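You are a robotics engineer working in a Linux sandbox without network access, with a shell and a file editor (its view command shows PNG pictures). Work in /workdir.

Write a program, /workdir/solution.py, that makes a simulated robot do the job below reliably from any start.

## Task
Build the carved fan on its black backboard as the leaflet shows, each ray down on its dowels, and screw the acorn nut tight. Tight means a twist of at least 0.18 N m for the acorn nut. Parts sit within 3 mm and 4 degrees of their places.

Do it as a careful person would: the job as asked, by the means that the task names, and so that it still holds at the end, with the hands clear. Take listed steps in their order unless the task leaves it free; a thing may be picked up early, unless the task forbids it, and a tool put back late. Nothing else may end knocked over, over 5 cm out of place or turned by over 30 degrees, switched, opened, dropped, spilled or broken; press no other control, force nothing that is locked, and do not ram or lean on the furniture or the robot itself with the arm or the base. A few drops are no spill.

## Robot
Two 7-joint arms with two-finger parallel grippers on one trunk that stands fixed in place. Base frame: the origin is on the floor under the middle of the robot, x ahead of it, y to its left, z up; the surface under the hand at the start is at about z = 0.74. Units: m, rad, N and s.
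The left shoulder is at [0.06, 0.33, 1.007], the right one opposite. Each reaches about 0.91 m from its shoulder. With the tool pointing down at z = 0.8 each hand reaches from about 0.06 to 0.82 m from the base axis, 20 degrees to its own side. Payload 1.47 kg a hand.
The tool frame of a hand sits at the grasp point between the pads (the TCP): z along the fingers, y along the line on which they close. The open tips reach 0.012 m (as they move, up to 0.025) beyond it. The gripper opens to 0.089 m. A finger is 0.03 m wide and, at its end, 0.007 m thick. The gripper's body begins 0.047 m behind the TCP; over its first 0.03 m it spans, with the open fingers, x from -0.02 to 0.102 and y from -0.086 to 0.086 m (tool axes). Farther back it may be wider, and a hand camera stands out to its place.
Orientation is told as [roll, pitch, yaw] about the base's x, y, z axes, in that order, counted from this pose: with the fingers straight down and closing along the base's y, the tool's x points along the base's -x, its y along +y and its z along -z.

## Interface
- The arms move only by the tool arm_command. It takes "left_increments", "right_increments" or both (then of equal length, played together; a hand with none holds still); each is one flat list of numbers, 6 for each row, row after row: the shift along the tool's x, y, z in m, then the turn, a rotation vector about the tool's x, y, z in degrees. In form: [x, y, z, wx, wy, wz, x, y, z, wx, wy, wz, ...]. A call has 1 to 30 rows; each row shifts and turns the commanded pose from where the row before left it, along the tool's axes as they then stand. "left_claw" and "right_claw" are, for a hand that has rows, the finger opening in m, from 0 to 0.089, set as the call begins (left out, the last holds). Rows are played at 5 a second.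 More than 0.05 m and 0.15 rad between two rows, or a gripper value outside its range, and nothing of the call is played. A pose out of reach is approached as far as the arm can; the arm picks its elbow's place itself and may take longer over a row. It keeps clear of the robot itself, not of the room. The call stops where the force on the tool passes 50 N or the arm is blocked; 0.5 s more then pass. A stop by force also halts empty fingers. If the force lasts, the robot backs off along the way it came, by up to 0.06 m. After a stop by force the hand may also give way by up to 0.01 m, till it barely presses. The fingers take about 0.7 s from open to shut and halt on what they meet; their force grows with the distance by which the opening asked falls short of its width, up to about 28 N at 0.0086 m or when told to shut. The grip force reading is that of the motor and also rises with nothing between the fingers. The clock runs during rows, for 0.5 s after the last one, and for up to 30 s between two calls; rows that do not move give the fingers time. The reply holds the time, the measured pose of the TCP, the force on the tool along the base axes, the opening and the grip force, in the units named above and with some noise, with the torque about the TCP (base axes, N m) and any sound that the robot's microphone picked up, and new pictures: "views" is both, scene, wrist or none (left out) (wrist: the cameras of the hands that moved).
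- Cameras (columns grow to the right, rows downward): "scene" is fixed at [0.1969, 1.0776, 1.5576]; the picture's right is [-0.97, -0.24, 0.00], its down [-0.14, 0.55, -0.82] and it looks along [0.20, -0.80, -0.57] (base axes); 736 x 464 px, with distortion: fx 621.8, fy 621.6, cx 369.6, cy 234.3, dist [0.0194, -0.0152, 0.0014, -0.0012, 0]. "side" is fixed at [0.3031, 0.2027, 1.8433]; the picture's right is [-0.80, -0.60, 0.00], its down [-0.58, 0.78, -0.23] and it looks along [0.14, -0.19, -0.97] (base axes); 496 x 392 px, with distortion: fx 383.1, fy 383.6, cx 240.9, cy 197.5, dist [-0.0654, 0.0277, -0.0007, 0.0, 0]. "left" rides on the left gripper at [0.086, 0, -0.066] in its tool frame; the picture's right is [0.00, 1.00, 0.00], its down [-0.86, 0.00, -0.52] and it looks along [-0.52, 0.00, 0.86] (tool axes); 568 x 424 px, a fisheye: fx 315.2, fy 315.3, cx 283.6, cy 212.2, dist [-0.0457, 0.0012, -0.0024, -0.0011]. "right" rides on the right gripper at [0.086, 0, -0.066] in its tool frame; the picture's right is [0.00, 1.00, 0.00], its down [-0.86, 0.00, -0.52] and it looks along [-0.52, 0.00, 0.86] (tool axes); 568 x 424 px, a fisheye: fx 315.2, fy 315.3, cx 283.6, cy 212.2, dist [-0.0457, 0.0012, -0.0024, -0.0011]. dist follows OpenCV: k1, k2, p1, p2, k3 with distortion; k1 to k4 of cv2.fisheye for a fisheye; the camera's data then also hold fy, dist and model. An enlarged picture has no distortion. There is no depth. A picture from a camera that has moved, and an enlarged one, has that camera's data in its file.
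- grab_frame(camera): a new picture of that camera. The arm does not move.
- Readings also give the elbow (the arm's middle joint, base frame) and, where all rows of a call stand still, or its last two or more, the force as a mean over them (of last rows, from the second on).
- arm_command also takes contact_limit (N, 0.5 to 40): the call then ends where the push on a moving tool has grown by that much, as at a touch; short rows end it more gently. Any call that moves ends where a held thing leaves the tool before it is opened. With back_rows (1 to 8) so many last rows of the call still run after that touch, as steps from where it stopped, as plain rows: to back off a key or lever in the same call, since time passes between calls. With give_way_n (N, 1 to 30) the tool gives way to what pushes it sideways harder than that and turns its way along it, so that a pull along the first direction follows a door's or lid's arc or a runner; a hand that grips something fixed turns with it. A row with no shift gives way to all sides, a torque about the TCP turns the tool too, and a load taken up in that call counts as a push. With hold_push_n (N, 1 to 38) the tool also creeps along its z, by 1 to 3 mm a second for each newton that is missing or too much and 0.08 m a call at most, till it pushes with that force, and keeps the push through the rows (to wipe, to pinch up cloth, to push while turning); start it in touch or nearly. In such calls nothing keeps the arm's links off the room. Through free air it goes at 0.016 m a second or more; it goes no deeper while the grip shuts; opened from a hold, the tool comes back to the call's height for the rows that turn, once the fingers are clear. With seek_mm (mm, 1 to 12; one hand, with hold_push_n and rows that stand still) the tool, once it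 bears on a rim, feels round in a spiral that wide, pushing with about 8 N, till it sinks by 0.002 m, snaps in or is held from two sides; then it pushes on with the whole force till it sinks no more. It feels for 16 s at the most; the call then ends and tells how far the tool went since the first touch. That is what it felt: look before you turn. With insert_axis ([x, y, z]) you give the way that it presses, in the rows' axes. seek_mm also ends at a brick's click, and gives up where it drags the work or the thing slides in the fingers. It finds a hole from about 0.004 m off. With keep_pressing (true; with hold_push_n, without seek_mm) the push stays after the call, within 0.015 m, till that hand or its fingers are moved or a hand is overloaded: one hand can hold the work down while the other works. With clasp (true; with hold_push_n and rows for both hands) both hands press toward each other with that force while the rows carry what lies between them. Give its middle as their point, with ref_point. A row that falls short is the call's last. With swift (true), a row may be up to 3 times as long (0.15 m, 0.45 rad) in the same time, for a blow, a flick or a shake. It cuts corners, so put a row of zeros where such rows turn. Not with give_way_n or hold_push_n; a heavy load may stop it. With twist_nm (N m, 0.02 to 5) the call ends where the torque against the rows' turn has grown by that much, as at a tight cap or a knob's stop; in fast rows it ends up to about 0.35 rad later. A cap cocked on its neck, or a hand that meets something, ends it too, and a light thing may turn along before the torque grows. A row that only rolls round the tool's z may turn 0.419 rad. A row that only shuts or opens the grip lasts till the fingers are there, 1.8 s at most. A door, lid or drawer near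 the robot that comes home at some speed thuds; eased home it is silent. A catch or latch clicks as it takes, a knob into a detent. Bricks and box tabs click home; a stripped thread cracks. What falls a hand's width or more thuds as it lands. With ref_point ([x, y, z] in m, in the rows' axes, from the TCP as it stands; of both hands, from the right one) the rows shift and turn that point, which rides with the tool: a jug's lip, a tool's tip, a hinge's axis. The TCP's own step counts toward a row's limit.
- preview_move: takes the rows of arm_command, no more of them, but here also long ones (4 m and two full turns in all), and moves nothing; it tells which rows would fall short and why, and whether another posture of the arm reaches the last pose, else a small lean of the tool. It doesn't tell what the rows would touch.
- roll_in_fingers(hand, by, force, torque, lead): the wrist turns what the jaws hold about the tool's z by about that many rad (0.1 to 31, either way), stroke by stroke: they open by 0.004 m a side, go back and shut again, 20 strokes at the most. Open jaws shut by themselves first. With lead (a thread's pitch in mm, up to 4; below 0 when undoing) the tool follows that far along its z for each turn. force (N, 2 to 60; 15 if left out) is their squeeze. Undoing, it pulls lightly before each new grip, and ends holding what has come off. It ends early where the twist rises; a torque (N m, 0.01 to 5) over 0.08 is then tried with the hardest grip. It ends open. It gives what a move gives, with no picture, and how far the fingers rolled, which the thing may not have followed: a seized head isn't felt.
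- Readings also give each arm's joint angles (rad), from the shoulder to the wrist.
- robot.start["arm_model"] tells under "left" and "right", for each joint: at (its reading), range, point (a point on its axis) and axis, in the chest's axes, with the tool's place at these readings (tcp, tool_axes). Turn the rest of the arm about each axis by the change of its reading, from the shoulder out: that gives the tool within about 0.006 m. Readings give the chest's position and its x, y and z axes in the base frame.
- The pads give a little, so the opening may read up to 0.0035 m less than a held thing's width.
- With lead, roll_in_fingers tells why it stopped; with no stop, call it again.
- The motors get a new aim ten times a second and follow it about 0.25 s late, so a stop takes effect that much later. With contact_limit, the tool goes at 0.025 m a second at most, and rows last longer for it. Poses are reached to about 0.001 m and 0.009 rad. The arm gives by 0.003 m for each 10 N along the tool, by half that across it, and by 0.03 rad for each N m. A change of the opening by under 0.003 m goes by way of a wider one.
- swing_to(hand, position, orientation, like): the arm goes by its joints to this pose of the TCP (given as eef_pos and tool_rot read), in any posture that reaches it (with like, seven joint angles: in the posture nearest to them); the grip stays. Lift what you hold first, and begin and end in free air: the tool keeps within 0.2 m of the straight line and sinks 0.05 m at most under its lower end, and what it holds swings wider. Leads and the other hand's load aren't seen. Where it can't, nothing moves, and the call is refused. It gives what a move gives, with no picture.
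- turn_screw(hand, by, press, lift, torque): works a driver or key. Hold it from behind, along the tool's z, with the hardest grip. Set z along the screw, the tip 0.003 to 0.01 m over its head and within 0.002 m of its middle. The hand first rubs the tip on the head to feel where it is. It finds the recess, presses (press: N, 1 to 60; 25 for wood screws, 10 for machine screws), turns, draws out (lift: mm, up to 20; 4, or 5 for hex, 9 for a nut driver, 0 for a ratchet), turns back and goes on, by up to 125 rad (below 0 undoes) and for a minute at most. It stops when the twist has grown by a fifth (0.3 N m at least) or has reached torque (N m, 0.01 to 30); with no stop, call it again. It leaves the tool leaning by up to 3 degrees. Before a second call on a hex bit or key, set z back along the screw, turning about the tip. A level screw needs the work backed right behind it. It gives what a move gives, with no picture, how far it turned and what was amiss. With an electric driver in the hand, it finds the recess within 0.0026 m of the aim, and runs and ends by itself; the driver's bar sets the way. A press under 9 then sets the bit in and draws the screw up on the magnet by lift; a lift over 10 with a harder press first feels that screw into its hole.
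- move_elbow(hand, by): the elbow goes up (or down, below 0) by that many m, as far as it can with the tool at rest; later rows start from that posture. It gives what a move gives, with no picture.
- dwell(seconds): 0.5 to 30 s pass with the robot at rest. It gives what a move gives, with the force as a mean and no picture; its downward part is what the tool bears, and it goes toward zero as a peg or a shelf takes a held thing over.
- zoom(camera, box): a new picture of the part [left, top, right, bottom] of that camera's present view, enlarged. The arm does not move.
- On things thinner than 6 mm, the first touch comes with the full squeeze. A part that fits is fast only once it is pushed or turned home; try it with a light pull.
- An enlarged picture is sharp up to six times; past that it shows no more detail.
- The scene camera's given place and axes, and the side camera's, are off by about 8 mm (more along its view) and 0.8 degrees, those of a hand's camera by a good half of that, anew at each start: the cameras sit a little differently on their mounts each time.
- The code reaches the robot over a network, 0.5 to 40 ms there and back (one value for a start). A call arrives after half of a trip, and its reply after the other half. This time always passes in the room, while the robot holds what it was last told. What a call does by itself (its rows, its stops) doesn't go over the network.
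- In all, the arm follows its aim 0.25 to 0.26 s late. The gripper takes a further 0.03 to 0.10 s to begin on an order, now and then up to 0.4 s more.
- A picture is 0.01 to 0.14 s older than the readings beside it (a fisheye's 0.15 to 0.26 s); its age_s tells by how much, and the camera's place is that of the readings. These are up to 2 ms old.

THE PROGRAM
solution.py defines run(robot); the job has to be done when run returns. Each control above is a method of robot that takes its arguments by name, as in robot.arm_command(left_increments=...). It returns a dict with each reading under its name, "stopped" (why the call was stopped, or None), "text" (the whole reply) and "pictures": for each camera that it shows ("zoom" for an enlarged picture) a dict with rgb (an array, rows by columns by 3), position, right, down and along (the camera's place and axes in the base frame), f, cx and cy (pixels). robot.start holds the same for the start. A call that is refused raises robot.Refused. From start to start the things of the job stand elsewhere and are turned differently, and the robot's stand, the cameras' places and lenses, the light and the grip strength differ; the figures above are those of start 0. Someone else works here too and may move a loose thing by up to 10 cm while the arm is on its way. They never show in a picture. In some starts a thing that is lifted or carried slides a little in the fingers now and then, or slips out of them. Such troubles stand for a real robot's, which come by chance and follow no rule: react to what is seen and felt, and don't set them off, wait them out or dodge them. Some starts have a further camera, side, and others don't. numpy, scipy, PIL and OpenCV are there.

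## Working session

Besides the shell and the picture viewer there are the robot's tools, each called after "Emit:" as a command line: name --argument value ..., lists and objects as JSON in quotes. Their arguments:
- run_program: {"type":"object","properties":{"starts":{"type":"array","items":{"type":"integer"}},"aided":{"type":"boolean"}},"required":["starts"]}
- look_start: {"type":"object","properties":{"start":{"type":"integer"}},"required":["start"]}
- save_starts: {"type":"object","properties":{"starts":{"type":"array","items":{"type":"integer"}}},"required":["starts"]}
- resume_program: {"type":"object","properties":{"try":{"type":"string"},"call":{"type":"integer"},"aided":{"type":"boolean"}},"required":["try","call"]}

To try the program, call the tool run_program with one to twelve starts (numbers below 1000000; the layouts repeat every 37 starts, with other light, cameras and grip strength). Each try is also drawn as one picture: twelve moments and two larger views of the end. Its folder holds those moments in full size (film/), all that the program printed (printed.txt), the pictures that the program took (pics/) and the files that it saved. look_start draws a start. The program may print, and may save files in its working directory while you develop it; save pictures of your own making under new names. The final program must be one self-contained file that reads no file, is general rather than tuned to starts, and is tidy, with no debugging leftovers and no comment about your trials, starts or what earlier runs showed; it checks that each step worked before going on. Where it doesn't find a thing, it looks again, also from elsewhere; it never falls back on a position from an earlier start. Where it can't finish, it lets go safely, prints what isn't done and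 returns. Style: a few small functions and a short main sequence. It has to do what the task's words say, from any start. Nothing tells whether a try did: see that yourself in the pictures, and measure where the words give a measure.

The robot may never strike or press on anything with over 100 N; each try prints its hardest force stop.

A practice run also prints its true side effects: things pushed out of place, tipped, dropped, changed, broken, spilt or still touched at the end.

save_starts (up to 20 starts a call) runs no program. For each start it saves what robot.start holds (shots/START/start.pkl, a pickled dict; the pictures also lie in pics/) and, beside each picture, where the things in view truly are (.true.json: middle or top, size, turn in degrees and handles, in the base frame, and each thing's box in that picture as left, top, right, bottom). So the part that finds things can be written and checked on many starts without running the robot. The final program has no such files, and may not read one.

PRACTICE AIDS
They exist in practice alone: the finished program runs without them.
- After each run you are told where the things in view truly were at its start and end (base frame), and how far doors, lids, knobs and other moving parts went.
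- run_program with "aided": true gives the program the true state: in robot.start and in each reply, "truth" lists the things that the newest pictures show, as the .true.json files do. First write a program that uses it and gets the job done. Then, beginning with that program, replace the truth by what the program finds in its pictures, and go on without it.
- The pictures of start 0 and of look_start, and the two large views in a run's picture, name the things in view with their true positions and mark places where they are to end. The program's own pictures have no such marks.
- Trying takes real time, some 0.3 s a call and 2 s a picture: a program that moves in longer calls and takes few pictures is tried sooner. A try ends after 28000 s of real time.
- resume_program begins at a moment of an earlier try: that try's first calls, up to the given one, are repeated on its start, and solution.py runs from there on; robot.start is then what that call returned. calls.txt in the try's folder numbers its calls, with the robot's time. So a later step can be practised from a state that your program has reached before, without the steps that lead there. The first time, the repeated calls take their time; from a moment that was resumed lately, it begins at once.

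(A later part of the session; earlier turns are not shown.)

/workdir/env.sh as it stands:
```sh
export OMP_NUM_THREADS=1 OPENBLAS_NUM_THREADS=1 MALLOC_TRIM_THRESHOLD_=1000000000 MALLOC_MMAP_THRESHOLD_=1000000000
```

```bash
cd /workdir && cat src/f_act.py; cat dbg.py
```

```text
# ---------------------------------------------------------------- taking and placing

def choose(bench, slot):
    """The part for a place and the move that takes it, with a thought for the twin place."""
    parts = sorted((part for part in bench.parts if part.kind is slot.kind), key=lambda part: -part.merit)
    twins = [other for other in bench.slots if other.kind is slot.kind and not other.filled and other is not slot]
    parts, slots = parts[:len(twins) + 1], [slot, *twins][:len(parts)]
    moves = [[plan_move(bench, part, place, bench.ready) for part in parts] for place in slots]
    best = linear_sum_assignment([[move.cost if move else 99 for move in row] for row in moves])[1][0]
    if moves[0][best] is None:
        raise Trouble(f"the {slot.kind.name} lies where the hands cannot take it")
    return parts[best], moves[0][best]


def take(bench, slot, attempt):
    """Look closely at a part and grip it. Returns the move that was made, or None."""
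    part, move = choose(bench, slot)
    arm, kind, bench.last_seen = move.arm, slot.kind, part.place
    log("take", kind.name, slot.angle, arm.side, part.place * 1000, "cost %.1f" % move.cost, "STAGE" * (move.drop is not None))  #D
    bench.watch(arm, part.place, 0.2, arm.stance(move.pick)[1], attempt % 3 * 15 * DEG)
    above = arm.zoom(ring(0.1, *part.place[[2, 0, 1]]))
    bench.note(above, part.place)
    part = next((other for other in bench.parts if other.kind is kind and overlap(other, part)), None)
    move = part and plan_move(bench, part, slot, [arm])
    if not move or arm.travel(lifted(move.pick, 0.05), opening=move.opening + 0.02):
        log("  not there / no move", part is None)  #D
        return None
    fit = best_posture(part, [above, arm.zoom(part.body)], 1.9)
    log("  fit %.2f %.2f" % (fit.outline, fit.holes), apply(fit.pose, kind.centre) * 1000, "tilt %.0f" % (np.arccos(fit.pose[2, 2]) / DEG))  #D
    if fit.merit < 1.5:
        return None
    part.pose = fit.pose
    if kind is NUT and part.pose[2, 2] > np.cos(13 * DEG):
        part.pose = shift(*part.place - NUT.centre)
    move = plan_move(bench, part, slot, [arm])
    if not move or not reach_down(arm, move):
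        return None
    arm.squeeze(0)
    arm.load = Part(kind, move.held)
    log("  grip %.1f" % (arm.opening * 1000), "pitch %.0f" % (np.arcsin(inverse(move.held)[2, 0]) / DEG), "flip" * int(move.held[0, 0] < -0.1), "cost %.1f open %.0f" % (move.cost, move.opening * 1000), "STAGE" * (move.drop is not None))  #D
    if not arm.holding:
        let_go(arm, move.opening)
        return None
    bench.parts.remove(part)
    return move


def reach_down(arm, move):
    """Lower the open fingers round a part, gently. Tells whether they got deep enough."""
    if gap(arm.aim, lifted(move.pick, 0.05)) > 0.025 and arm.travel(lifted(move.pick, 0.05)):
        return False
    arm.glide([lifted(move.pick, 0.025)], 0.015, opening=move.opening)
    touched = arm.glide([lifted(move.pick, 0.012), move.pick], 0.004, contact_limit=5)
    height = arm.pose[2, 3] - move.pick[2, 3]
    log("  down", (arm.pose[:3, 3] - move.pick[:3, 3]) * 1000, "touched" * bool(touched))  #D
    if touched and height < 6 * MM:
        arm.play([lifted(arm.aim, 1.5 * MM)])
    return height < 6 * MM


def let_go(arm, opening):
    arm.squeeze(min(opening, OPEN))
    arm.load = None


def put_down(bench, arm, drop):
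    """Lay the held part on the table, to be taken anew; if it has slipped out, note where."""
    if arm.holding:
        drop = resting_pose(bench, arm) if drop is None else drop
        if not arm.travel(lifted(drop, 0.03)):
            arm.glide([lifted(drop, -0.01)], 0.003, contact_limit=3)
    part = Part(arm.load.kind, arm.pose @ arm.load.pose, 1.0)
    log("  put down" if arm.holding else "  LOST", part.place * 1000, arm.opening)  #D
    bench.last_seen = part.place
    if arm.holding:
        bench.parts.append(part)
    let_go(arm, part.kind.width + (0.016 if arm.holding else 0))


def sight(bench, arm, slot):
    """Measure the held part and the board in one picture. Returns the tool's pose for seating it, or None."""
    kind, held = slot.kind, arm.load.pose
    view = arm.zoom(np.vstack([*arm.load_bodies(), apply(bench.board @ slot.pose, kind.solid), apply(bench.board, BOSS)]))
    fits = [fit_pose(part_edges(kind, held), [view], arm.pose, np.array([0, 0, 0.018]), (5, 1.5, 3, 1.5, 6, 4), spans)
            for spans in ((4, 2.5, 1.5, 1, 0.6), (12, 8, 5, 4, 2.5, 1.5, 1, 0.6))]
    part = max(fits, key=lambda fit: fit.merit)
    log("  sight part %.2f %.2f" % (part.outline, part.holes), part.change * ([1000] * 3 + [1 / DEG] * 3))  #D
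    if not part.good:
        return None
    arm.load.pose = inverse(arm.pose) @ part.pose @ held
    board = bench.fit_board(view, arm.load_bodies())
    log("        board %.2f %d" % (board.outline, board.count), board.change * ([1000] * 3 + [1 / DEG] * 3))  #D
    if not board.good:
        bench.follow_board(arm)
        return None
    return board.pose @ slot.pose @ inverse(arm.load.pose)


def line_up(arm, slot, goal):
    """Bring the holes just over their dowels' tips. Tells whether the way there was free."""
    tips = STUD_TOP if slot.kind in (HUB, NUT) else max(body[:, 2].max() for body in slot.pegs())
    over = lifted(goal, tips - slot.kind.level + 3 * MM)
    holes = apply(arm.load.pose, [*slot.kind.holes, slot.kind.centre])
    if arm.glide([lifted(goal, arm.pose[2, 3] - goal[2, 3]), over], 0.005, contact_limit=4):
        return False
    for _ in range(3):
        log("   aim %.2f" % (1000 * norm((apply(arm.pose, holes) - apply(over, holes))[:, :2]).max()))  #D
        if norm((apply(arm.pose, holes) - apply(over, holes))[:, :2]).max() > 0.9 * MM:
            arm.glide([over], 0.001)
        else:
            break
    return True


def lower(arm, goal):
    """Move straight down till the part bears. Returns how far above its seat it is then."""
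    for limit in (5, 10):
        depth = arm.pose[2, 3] - goal[2, 3] + 3 * MM
        arm.play(line(arm.aim, lifted(arm.aim, -depth), 0.002), contact_limit=limit)
        height = arm.pose[2, 3] - goal[2, 3]
        log("  lowered", (arm.pose[:3, 3] - goal[:3, 3]) * 1000, rotation_vector(arm.pose @ inverse(goal)) / DEG, arm.reading[f"{arm.side}_wrist_force"], arm.reading[f"{arm.side}_wrist_torque"])  #D
        if not 1.5 * MM < height < 7 * MM:
            break
    return height


def seat(bench, arm, slot):
    """Set the held part onto its dowels, feeling about if they don't take it. Tells whether it went down."""
    for x, y in ((0, 0), (0, 0), (0, 0), (1.3, 0), (-1.3, 0), (0, 1.3), (0, -1.3)):
        hover = lifted(bench.board @ slot.pose @ inverse(arm.load.pose), STUD_TOP - slot.kind.level + 0.01)
        if gap(arm.aim, hover) < 0.06:
            arm.glide([lifted(arm.pose, max(hover[2, 3] - arm.pose[2, 3], 0)), hover], 0.006)
        else:
            arm.travel(hover)
        goal = sight(bench, arm, slot) if arm.holding else None
        if not arm.holding or goal is not None and not suits(bench, arm, goal):
            return False
        if goal is not None and line_up(arm, slot, goal @ shift(x * MM, y * MM)) and lower(arm, goal) < 2.5 * MM:
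            return arm.holding
    return False


def inspect(bench, arm, slot):
    """Let go, draw back and tell whether the part lies in its place; if it lies amiss, note it as loose."""
    let_go(arm, arm.opening + RELEASE)
    arm.glide([lifted(arm.pose, 0.045)], 0.012)
    back = -0.04 * arm.aim[:2, 0]
    arm.glide([shift(*back) @ raised(arm.aim)], 0.02, opening=OPEN)
    part = Part(slot.kind, bench.board @ slot.pose)
    view = arm.zoom(np.vstack([part.body, apply(bench.board, BOSS)]))
    fit = fit_part(part, [view], (2, 2, 4, 3, 3, 2), (4, 2.5, 1.5, 1, 0.6))
    board = bench.fit_board(view, [apply(fit.pose, slot.kind.solid)])
    off = apply(inverse(board.pose @ slot.pose) @ fit.pose, slot.kind.holes) - slot.kind.holes
    log("  inspect %.2f %.2f board %.2f %d" % (fit.outline, fit.holes, board.outline, board.count), off.ravel() * 1000, board.change * ([1000] * 3 + [1 / DEG] * 3))  #D
    bench.last_seen = part.place
    return fit.outline > 0.5 and norm(off).max() < 3 * MM


def fill(bench, slot):
    """Fetch a part and set it into its place, as often as it takes."""
    for attempt in range(10):
        if not any(part.kind is slot.kind for part in bench.parts):
            bench.search(slot.kind, bench.last_seen)
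        move = take(bench, slot, attempt)
        if move and move.drop is None and seat(bench, move.arm, slot):
            slot.filled = inspect(bench, move.arm, slot)
            if slot.filled:
                return
        elif move:
            put_down(bench, move.arm, move.drop)
    raise Trouble(f"the {slot.kind.name} could not be set in its place")


def run(robot):
    bench = Bench(robot)
    BENCH.append(bench)  #D
    try:
        bench.survey()
        log("survey: missing", [kind.name for kind in bench.missing()], len(bench.parts))  #D
        for slot in bench.slots[:-1]:
            if not slot.filled:
                fill(bench, slot)
    except Trouble as trouble:
        print(f"Not done: {trouble}.")




# ---- development wrapper
import pickle as _pickle, time as _time, traceback as _tb
np.set_printoptions(precision=1,suppress=True,linewidth=220)
BENCH=[]; _LOG=[]
def log(*a):
    _LOG.append('#%d '%(len(REC.calls)-1+REC.base)+' '.join('%.3f'%x if isinstance(x,float) else str(x) for x in a))
class _Rec:
    def __init__(s, robot):
        s._r=robot; s.start=RESUME[0] if 'RESUME' in globals() else robot.start; s.base=s.start.get('_base',0); s.Refused=robot.Refused; s.calls=[('start',{},s._slim(s.start))]; s.states={}
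    def _slim(s,r):
        d=dict(r)
        if d.get('pictures'):
            d['pictures']={c:dict(p,rgb=cv2.imencode('.png',p['rgb'])[1]) if c not in('scene','side') else {k:v for k,v in p.items() if k!='rgb'} for c,p in d['pictures'].items()}
        return d
    def __getattr__(s,n):
        def f(**k):
            if BENCH and BENCH[0].board is not None:
                b=BENCH[0]; s.states[len(s.calls)]=dict(board=b.board.copy(),filled=[x.filled for x in b.slots],parts=[(p.kind.name,p.pose.copy(),p.merit) for p in b.parts],mounts=[a.mount for a in b.arms],stated=[a.stated_mount for a in b.arms],ready=[a.side for a in b.ready],loads=[a.load and (a.load.kind.name,a.load.pose.copy()) for a in b.arms])
            try: r=getattr(s._r,n)(**k)
            except s.Refused as e:
                s.calls.append((n,k,{'refused':str(e)})); log('REFUSED',n,e); raise
            s.calls.append((n,k,s._slim(r)))
            if n not in('zoom','grab_frame','arm_command'): log(' *',n,k if n!='swing_to' else k['hand'],r.get('stopped'),{a:b for a,b in r.items() if not a.startswith(('left','right','chest','text','pictures','truth','stopped'))})
            elif r.get('stopped') and 'by as much as was asked' not in r['stopped']: log(' * STOP',r['stopped'])
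            for a in r:
                if 'sound' in a or 'heard' in a or 'micro' in a: log(' * SOUND',a,r[a])
            return r
        return f
_run=run
def run(robot):
    global REC
    REC=_Rec(robot); t0=_time.time(); c0=_time.process_time()
    try: _run(REC)
    except Exception: print(_tb.format_exc()[-900:]); log(_tb.format_exc())
    finally:
        _pickle.dump(REC.calls,open('calls.pkl','wb')); _pickle.dump(REC.states,open('states.pkl','wb'))
        if BENCH: _pickle.dump(([a.mount for a in BENCH[0].arms],BENCH[0].board,BENCH[0].plain,BENCH[0].seen_on_table),open('cal.pkl','wb'))
        open('log.txt','w').write('\n'.join(_LOG)+'\n'); print('real %.0f cpu %.0f'%(_time.time()-t0,_time.process_time()-c0))
```

```bash
cd /workdir && ls runs/015_start8 runs/015_start8/pics | head -80; tail -40 runs/015_start8/log.txt | cut -c1-400; cat rep.py; cat off.py
```

```text
runs/015_start8:
cal.pkl
calls.pkl
calls.txt
film
film.png
log.txt
pics
printed.txt
solution.py
states.pkl

runs/015_start8/pics:
331_zoom.json
331_zoom.png
334_zoom.json
334_zoom.png
336_zoom.json
336_zoom.png
342_zoom.json
342_zoom.png
347_zoom.json
347_zoom.png
350_zoom.json
350_zoom.png
353_zoom.json
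353_zoom.png
356_zoom.json
356_zoom.png
359_zoom.json
359_zoom.png
#288 take acorn nut 0.000 right [ 629.1 -370.1  763.3] cost 0.0 
#293   fit 1.00 1.00 [ 629.1 -371.   765. ] tilt 3
#295   down [-0.4 -0.4 -0. ] 
#296   grip 27.6 pitch -0  cost 0.0 open 42 
#298 0.971 68 [ 1.3 -0.3 -0.3  2.   6.5  0. ]
#298 0.271 92 [ -0.5  -1.    0.4  -0.1  -0.7 -12.6]
#299    aim 0.64
#299 over nut z [ 0.1  0.  10.7] F [-0.8, 0.2, 0.3] [-0.02, 0.01, 0.01] w 27.6 t 609.600 j7 -0.002 None ["right joints allow a turn about the tool's z of: [3.665, -3.665]"]
#300 touch nut z [0.2 0.4 6. ] F [0.3, -0.7, -0.8] [0.06, 0.02, 0.0] w 27.6 t 611.400 j7 -0.002 stopped in row 7 (right hand): the force on the tool changed by as much as was asked; the commanded pose now lies on the row's line, as far along as the tool got ["right joints allow a turn about the tool's z of: [3.665, -3.665]"]
#301 press nut z [0.2 0.4 6. ] F [-1.0, -1.1, 2.4] [0.03, 0.02, 0.0] w 27.6 t 612.500 j7 -0.002 None ["right joints allow a turn about the tool's z of: [3.665, -3.665]"]
#302  * roll_in_fingers {'hand': 'right', 'by': 3, 'lead': 1.0, 'torque': 0.25} None {'t': 620.5, 'fingers rolled': 3.002, 'strokes': 2}
#302 roll nut z [-0.2 -2.3  4.8] F [-0.4, 0.0, -1.1] [-0.02, -0.01, 0.0] w 41.2 t 620.500 j7 2.829 None ['fingers rolled: 3.002', 'strokes: 2']
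#304  * roll_in_fingers {'hand': 'right', 'by': 6.3, 'lead': 1.0, 'torque': 0.25} None {'t': 648.8, 'fingers rolled': 6.301, 'strokes': 3}
#304 roll nut z [-1.3 -2.2  4. ] F [-0.2, 0.2, 0.5] [0.0, 0.05, -0.01] w 41.2 t 648.800 j7 2.834 None ['fingers rolled: 6.301', 'strokes: 3']
#306  * roll_in_fingers {'hand': 'right', 'by': 31, 'lead': 1.0, 'torque': 0.25} None {'t': 708.8, 'fingers rolled': 15.882, 'strokes': 6}
#306 roll nut z [-2.1 -1.9  3.2] F [0.0, -0.3, 0.5] [-0.02, 0.0, -0.03] w 41.2 t 708.800 j7 3.040 None ['fingers rolled: 15.882', 'strokes: 6']
#308  * roll_in_fingers {'hand': 'right', 'by': 31, 'lead': 1.0, 'torque': 0.25} the twist at the wrist rose to the torque asked for {'t': 765.4, 'fingers rolled': 11.449, 'strokes': 6}
#308 roll nut z [ 0.7 -2.1  1.8] F [-0.3, 1.1, -0.8] [-0.02, 0.06, -0.01] w 40.8 t 765.400 j7 1.278 the twist at the wrist rose to the torque asked for ['fingers rolled: 11.449', 'strokes: 6']
"""python rep.py 014 [starts]: anomalies of each try"""
import sys,glob,re
for d in sorted(glob.glob(f'/workdir/runs/{sys.argv[1]}_start*')):
    if len(sys.argv)>2 and d.split('start')[1] not in sys.argv[2:]: continue
    L=open(d+'/log.txt').read().split('\n'); print('==',d.split('/')[-1],'takes',sum(' take ' in l for l in L),'sights',sum('sight part' in l for l in L),'swings',sum('swing_to' in l for l in L),'|',open(d+'/printed.txt').read().strip().replace('\n',' | ')[:300])
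    cur=''
    for l in L:
        n=[float(x) for x in re.findall(r'-?\d+\.?\d*',l.split(' ',1)[1] if ' ' in l else '')]; show=False
        if ' take ' in l: cur=l; show='STAGE' in l
        elif 'calibrated' in l: show=n[-2]<.85
        elif 'survey' in l: show='[]' not in l or n[-1]!=15
        elif '  fit ' in l: show=n[0]<.8 or n[1]<.85
        elif '  down ' in l: show='touched' in l or max(map(abs,n))>3
        elif '  grip ' in l: show='STAGE' in l or min(abs(n[0]-w) for w in (28.4,34.5,54.3,27.3))>1.2
        elif 'sight part' in l: show=n[0]<.85 or n[1]<.8 or max(map(abs,n[2:5]))>4 or max(map(abs,n[5:]))>5
        elif '   board ' in l: show=n[0]<.62 or n[1]<33 or max(map(abs,n[2:]))>2.5
        elif 'fouling' in l: show=n[0]>.5
        elif ' aim ' in l: show=n[0]>2.5
        elif 'lowered' in l: show=n[2]>1.5
        elif 'inspect' in l and 'nut' not in l: show=n[0]<.8 or n[2]<.6 or max(map(abs,n[4:-6]))>1.6 or max(map(abs,n[-6:]))>2.5
        elif 'swing_to' in l or not l: show=False
        else: show=True
        if show:
            if cur and cur!=l: print('  ',' '.join(cur.split()[:12])[:90])
            cur=''; print('     ',re.sub(' +',' ',l).replace('; the commanded pose is now the measured one','')[:190])
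import pickle,json,time,glob,sys
exec(''.join(open(f).read() for f in sorted(glob.glob('/workdir/src/*.py'))))
def log(*a): print(*a)
BENCH=[]
np.set_printoptions(precision=2,suppress=True,linewidth=200)
class R:
    class Refused(Exception): pass
def robot_of(s):
    r=R(); r.start=pickle.load(open(f'/workdir/shots/{s}/start.pkl','rb')); return r
def draw(view,edges,pose,span=0.001,scale=2,hidden_by=(),im=None):
    if im is None:
        im=np.clip(view.rgb*1.0,0,255); im=(im/255)**0.7*255; im[view.blind>0]=im[view.blind>0]*.7+[60,0,0]
        im=cv2.resize(im.astype(np.uint8),None,fx=scale,fy=scale,interpolation=cv2.INTER_CUBIC)
    tc=inverse(view.pose)@pose
    rows,goal,pixel,found=match_edges(edges,view,tc,span,hidden_by)
    if len(rows):
        px=view.pixels(apply(tc,rows[:,:3]))
        for p,g,f in zip(px,goal,found):
            q=lambda a:tuple(np.round((a+.5)*scale-.5).astype(int))
            if f: cv2.circle(im,q(g),0,(255,255,0),-1)
            cv2.circle(im,q(p),1,(0,255,0) if f else (255,0,0),-1)
    return im
def save(im,n='a'): cv2.imwrite(f'/workdir/v/{n}.png',np.ascontiguousarray(im[:,:,::-1]))
def grid(ims,c):
    h=max(i.shape[0] for i in ims); w=max(i.shape[1] for i in ims)
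    ims=[np.pad(i,((0,h-i.shape[0]),(0,w-i.shape[1]),(0,0))) for i in ims]
    while len(ims)%c: ims.append(ims[0]*0)
    return np.vstack([np.hstack(ims[i:i+c]) for i in range(0,len(ims),c)])
def truth(s):
    T={}
    for c in ['scene','left','right','side']:
        try: d=json.load(open(f'/workdir/shots/{s%37}/pics/000_{c}.true.json'))
        except: continue
        for t in d['things']: T[(t['name'],tuple(t['centre']))]=t
    return list(T.values())
def unslim(r):
    if r.get('pictures'):
        r=dict(r,pictures={c:dict(p,rgb=cv2.imdecode(p['rgb'],1)) if 'rgb' in p else p for c,p in r['pictures'].items()})
    return r
def load(run):
    """calls, arms, and a function giving the View of call i"""
    C=pickle.load(open(f'/workdir/runs/{run}/calls.pkl','rb'))
    r=R(); r.start=unslim(C[0][2]); arms={h:Arm(r,h) for h in('left','right')}
    try:
        m,board=pickle.load(open(f'/workdir/runs/{run}/cal.pkl','rb'))[:2]; arms['left'].mount,arms['right'].mount=m
    except Exception: board=None
    def view(i):
        n,k,rep=C[i]; a=arms[k['camera']]
        a.reading=next(C[j][2] for j in range(i,-1,-1) if 'left_width' in C[j][2])
        return View(list(unslim(rep)['pictures'].values())[0],a)
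    return C,arms,view,board
```

View /workdir/start0/pics/000_scene.png

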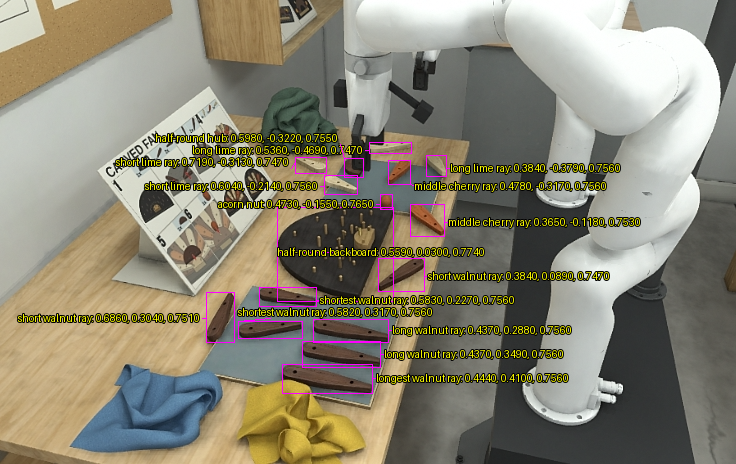

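```bash
cd /workdir && . env.sh; python - <<'E'
import cv2,numpy as np
ims=[cv2.imread(f'runs/015_start8/pics/{n}_zoom.png') for n in (342,347,350,353,356,359)]
print([i.shape for i in ims])
ims=[cv2.resize(i,(520,int(520*i.shape[0]/i.shape[1]))) for i in ims]
h=max(i.shape[0] for i in ims)
ims=[np.pad(i,((0,h-i.shape[0]),(0,0),(0,0))) for i in ims]
cv2.imwrite('v/a.png',np.vstack([np.hstack(ims[:3]),np.hstack(ims[3:])]))
E
cat runs/015_start8/printed.txt
```

```text
[(568, 568, 3), (568, 568, 3), (568, 568, 3), (568, 568, 3), (568, 568, 3), (568, 568, 3)]
real 398 cpu 4
```

View /workdir/v/a.png

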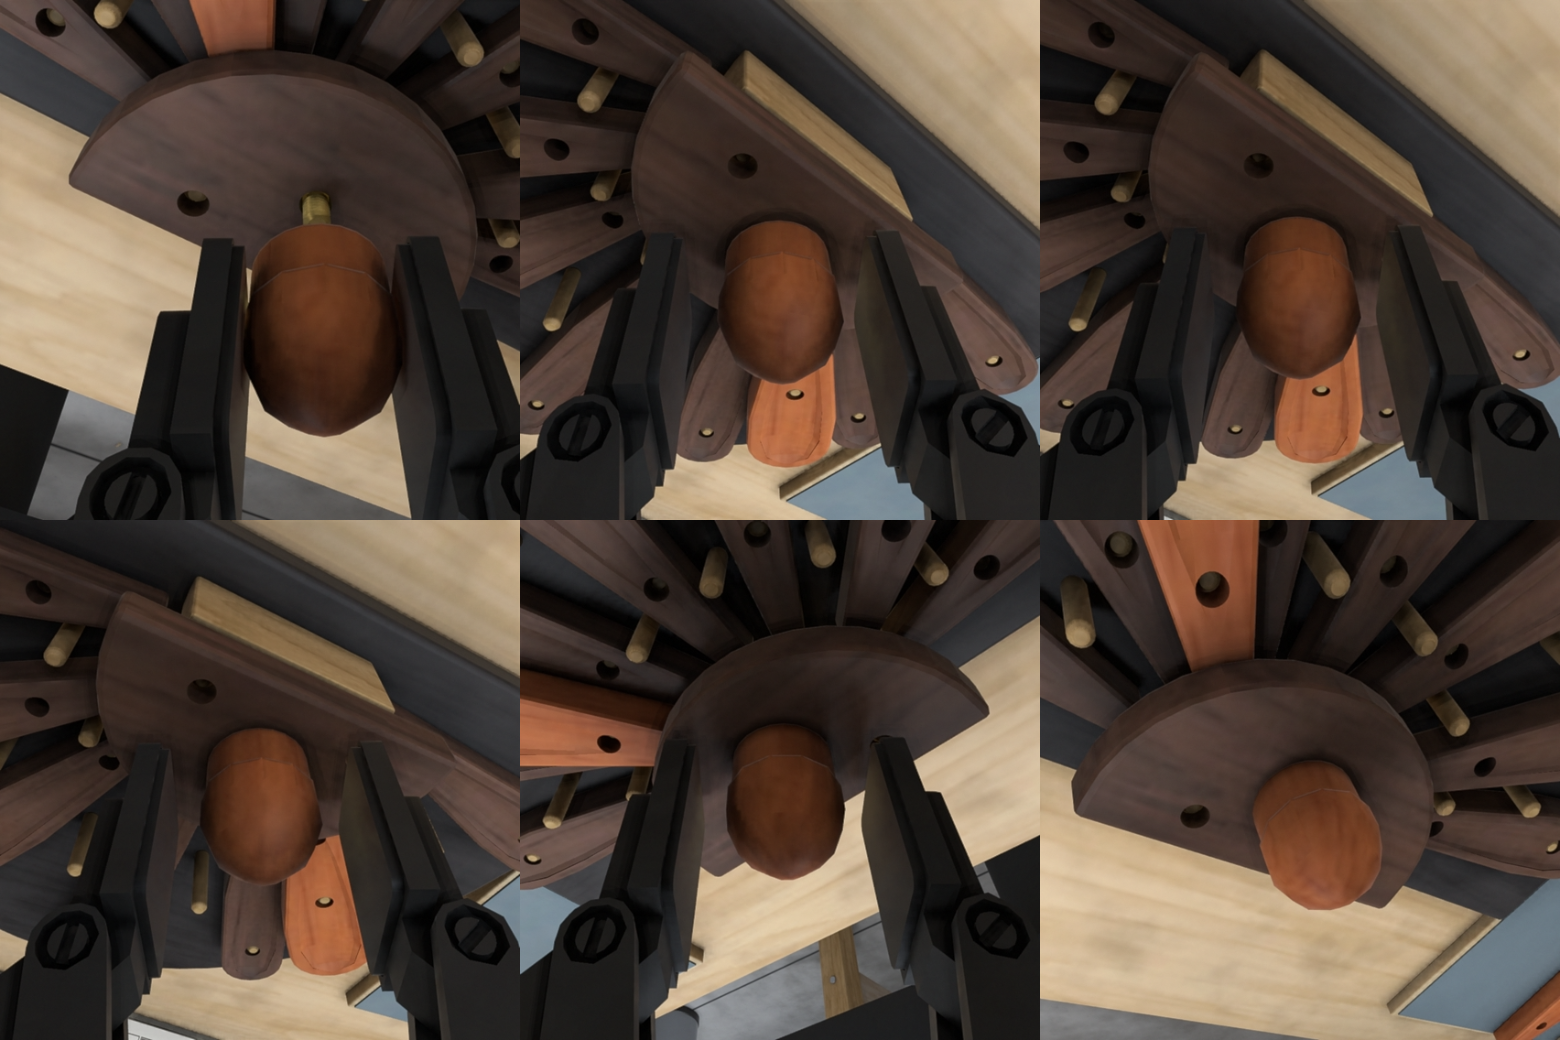

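```bash
cd /workdir && . env.sh; python rep.py 014 | cut -c1-170 | head -120; grep -h "sight part" runs/014_start*/log.txt | awk '{$1="";print}' | sed 's/sight part//' | tr -d '[]' | awk '{if ($3>2.5||$3<-2.5||$5>2||$5<-2||$7>3||$7<-3||$8>3||$8<-3) print}'
```

```text
== 014_start0 takes 17 sights 16 swings 2 | real 1067 cpu 88
   #42 take shortest walnut ray 78 left [583.3 317.5 754.6] cost 0.0
      #49 grip 0.1 pitch -0 cost 0.0 open 40 
   #50 take shortest walnut ray 78 left [582.9 317. 755.6] cost 0.0
      #53 not there / no move True
   #120 take long walnut ray 26 left [437.5 288.8 755.2] cost 0.0
      #130 aim 2.80
   #137 take long walnut ray -26 left [437.5 350.1 755.6] cost 0.0
      #146 fouling 24.2 strain 0.00
      #148 put down [684.1 115.7 746.6] 0.028
   #181 take short lime ray 65 right [ 604.6 -214.6 754.6] cost
      #193 lowered [0.5 1.4 2.5] [ 0.1 -0.2 0.1] [0.6, -0.1, 0.1] [-0.01, 0.0, 0.01]
      #194 lowered [0.3 1. 2.2] [ 0.3 -0.4 0.1] [-1.3, -2.6, 8.8] [-0.04, 0.03, -0.02]
   #214 take middle cherry ray 39 left [ 365.9 -117.2 752.1] cost
      #224 fouling 0.6 strain 0.00
   #230 take middle cherry ray -39 right [ 479.4 -319.5 750.5] cost
      #242 lowered [ 0.7 0.5 11.1] [ 0.2 -0. -0.2] [0.2, -0.7, -0.1] [-0.06, -0.01, 0.0]
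== 014_start24 takes 17 sights 15 swings 4 | real 1052 cpu 91
   #61 take shortest walnut ray -78 left [583.9 278. 755.7] cost 0.0
      #70 board 0.59 74 [ 1.3 -0.1 -0.6 -0. -0.1 -0.7]
   #76 take short walnut ray 52 left [641.7 407.7 755.1] cost 0.6
      #92 inspect 1.00 1.00 board 1.00 78 [ 0.5 -0.1 -2.7 0.6 0.2 -0.4] [-0.1 0.2 0.2 0. 0.1 0. ]
   #138 take longest walnut ray 0.000 left [444.7 461.3 755.7] cost 0.0
      #148 * STOP stopped in row 7 (left hand): the held thing left the tool
      #148 LOST [452.4 433.6 839.5] 0.000
      #151 search longest walnut ray [0.5 0.4 0.7] [('longest walnut ray', array([445.2, 454.3, 755. ]), np.float64(1.89))]
   #151 take longest walnut ray 0.000 left [445.2 454.3 755. ] cost
      #162 lowered [ 0.9 -0.1 9.8] [-0. -0.2 0.3] [-1.2, 0.1, 0.9] [0.0, 0.02, 0.0]
   #232 take long lime ray 13 right [ 427.4 -285.8 751.9] cost
      #241 * STOP stopped in row 7 (right hand): the held thing left the tool
      #241 LOST [ 436.8 -261.8 841.3] 0.000
      #242 take long lime ray 13 right [ 430.3 -397.7 744.1] cost 3.6 STAGE
      #251 grip 34.4 pitch 0 flip cost 3.0 open 46 STAGE
      #253 put down [ 491.8 -155.9 756.6] 0.034
== 014_start8 takes 14 sights 18 swings 4 | real 1045 cpu 85
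   #62 take shortest walnut ray -78 left [633.1 177. 755.8] cost 0.0
      #73 lowered [-0.5 -0.9 10.3] [ 0.1 0. -0.4] [-0.2, 0.8, -0.2] [0.0, 0.01, -0.04]
      #78 lowered [ 0.2 -0.6 10.4] [-0.1 -0. -0.2] [0.0, 0.9, -0.7] [0.04, -0.01, 0.02]
   #118 take long walnut ray 26 left [488.1 300. 755.5] cost 0.0
      #131 lowered [ 0.4 -0.2 9.9] [0.1 0.1 0.1] [-0.3, -0.2, -0.7] [-0.01, -0.04, -0.03]
   #266 take hub 0.000 right [ 555.6 -525.5 745.2] cost 0.6
      #279 lowered [ 0.2 -0.3 7. ] [-0. 0.2 -0. ] [-0.3, 1.8, 0.7] [0.07, -0.02, -0.01]
== 014_start9 takes 20 sights 14 swings 4 | real 1150 cpu 114
   #109 take long walnut ray 26 left [587.2 250.3 755.6] cost 0.8
      #118 * STOP stopped in row 14 (left hand): the held thing left the tool
      #118 LOST [710.2 -15.4 832. ] 0.000
   #119 take long walnut ray 26 left [489.6 150.1 745.5] cost 0.8
      #128 down [ 0.9 -1.8 6.8] touched
   #128 take long walnut ray 26 left [489.1 149.8 746.4] cost 0.8
      #135 down [0.7 0.3 7.1] touched
   #135 take long walnut ray 26 left [489.1 149.7 746.1] cost 0.8
      #142 down [0.5 0.3 6.9] touched
   #142 take long walnut ray 26 left [489.3 149.9 746.1] cost 0.8
      #149 down [-0.6 -0.8 6. ] touched
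      #153 sight part 1.00 1.00 [-4.2 -0.3 5.4 0. 4.2 0.2]
      #164 search long walnut ray [ 0.7 -0. 0.7] [('long walnut ray', array([648. , 119.8, 753.3]), np.float64(1.62))]
   #196 take short lime ray 65 left [534.6 -98.5 745.9] cost 1.1
      #204 * STOP stopped in row 9 (left hand): the held thing left the tool
      #204 LOST [544.8 -83.1 838.9] 0.000
   #205 take short lime ray 65 right [ 698.5 -337.7 751.7] cost
      #227 search short lime ray [0.7 0. 0.7] [('short lime ray', array([ 542. , -119.2, 748.4]), np.float64(1.73))]
   #227 take short lime ray -65 right [ 542. -119.2 748.4] cost
      #236 * STOP stopped in row 8 (right hand): the held thing left the tool
      #236 LOST [ 601.3 -137.5 840.2] 0.000
      #239 search short lime ray [ 0.6 -0.1 0.7] [('short lime ray', array([ 545.3, -129.8, 746.3]), np.float64(1.96))]
   #319 take hub 0.000 right [ 748.9 -425.4 754.2] cost 0.5
      #334 inspect 0.97 0.96 board 0.87 239 [ 0.3 0.1 1.5 0.6 0.1 1.7 0.5 -0. 1.5] [-0.4 0.1 -0.5 0.1 -0.2 0.4]
  1.00 1.00 -0.4 0.2 -2.1 0.2 0.1 -0.7
  0.99 1.00  1.3 -0.3 2.7 0.3 3.7 0.2
  1.00 1.00 -4.2 -0.3 5.4 0. 4.2 0.2
```

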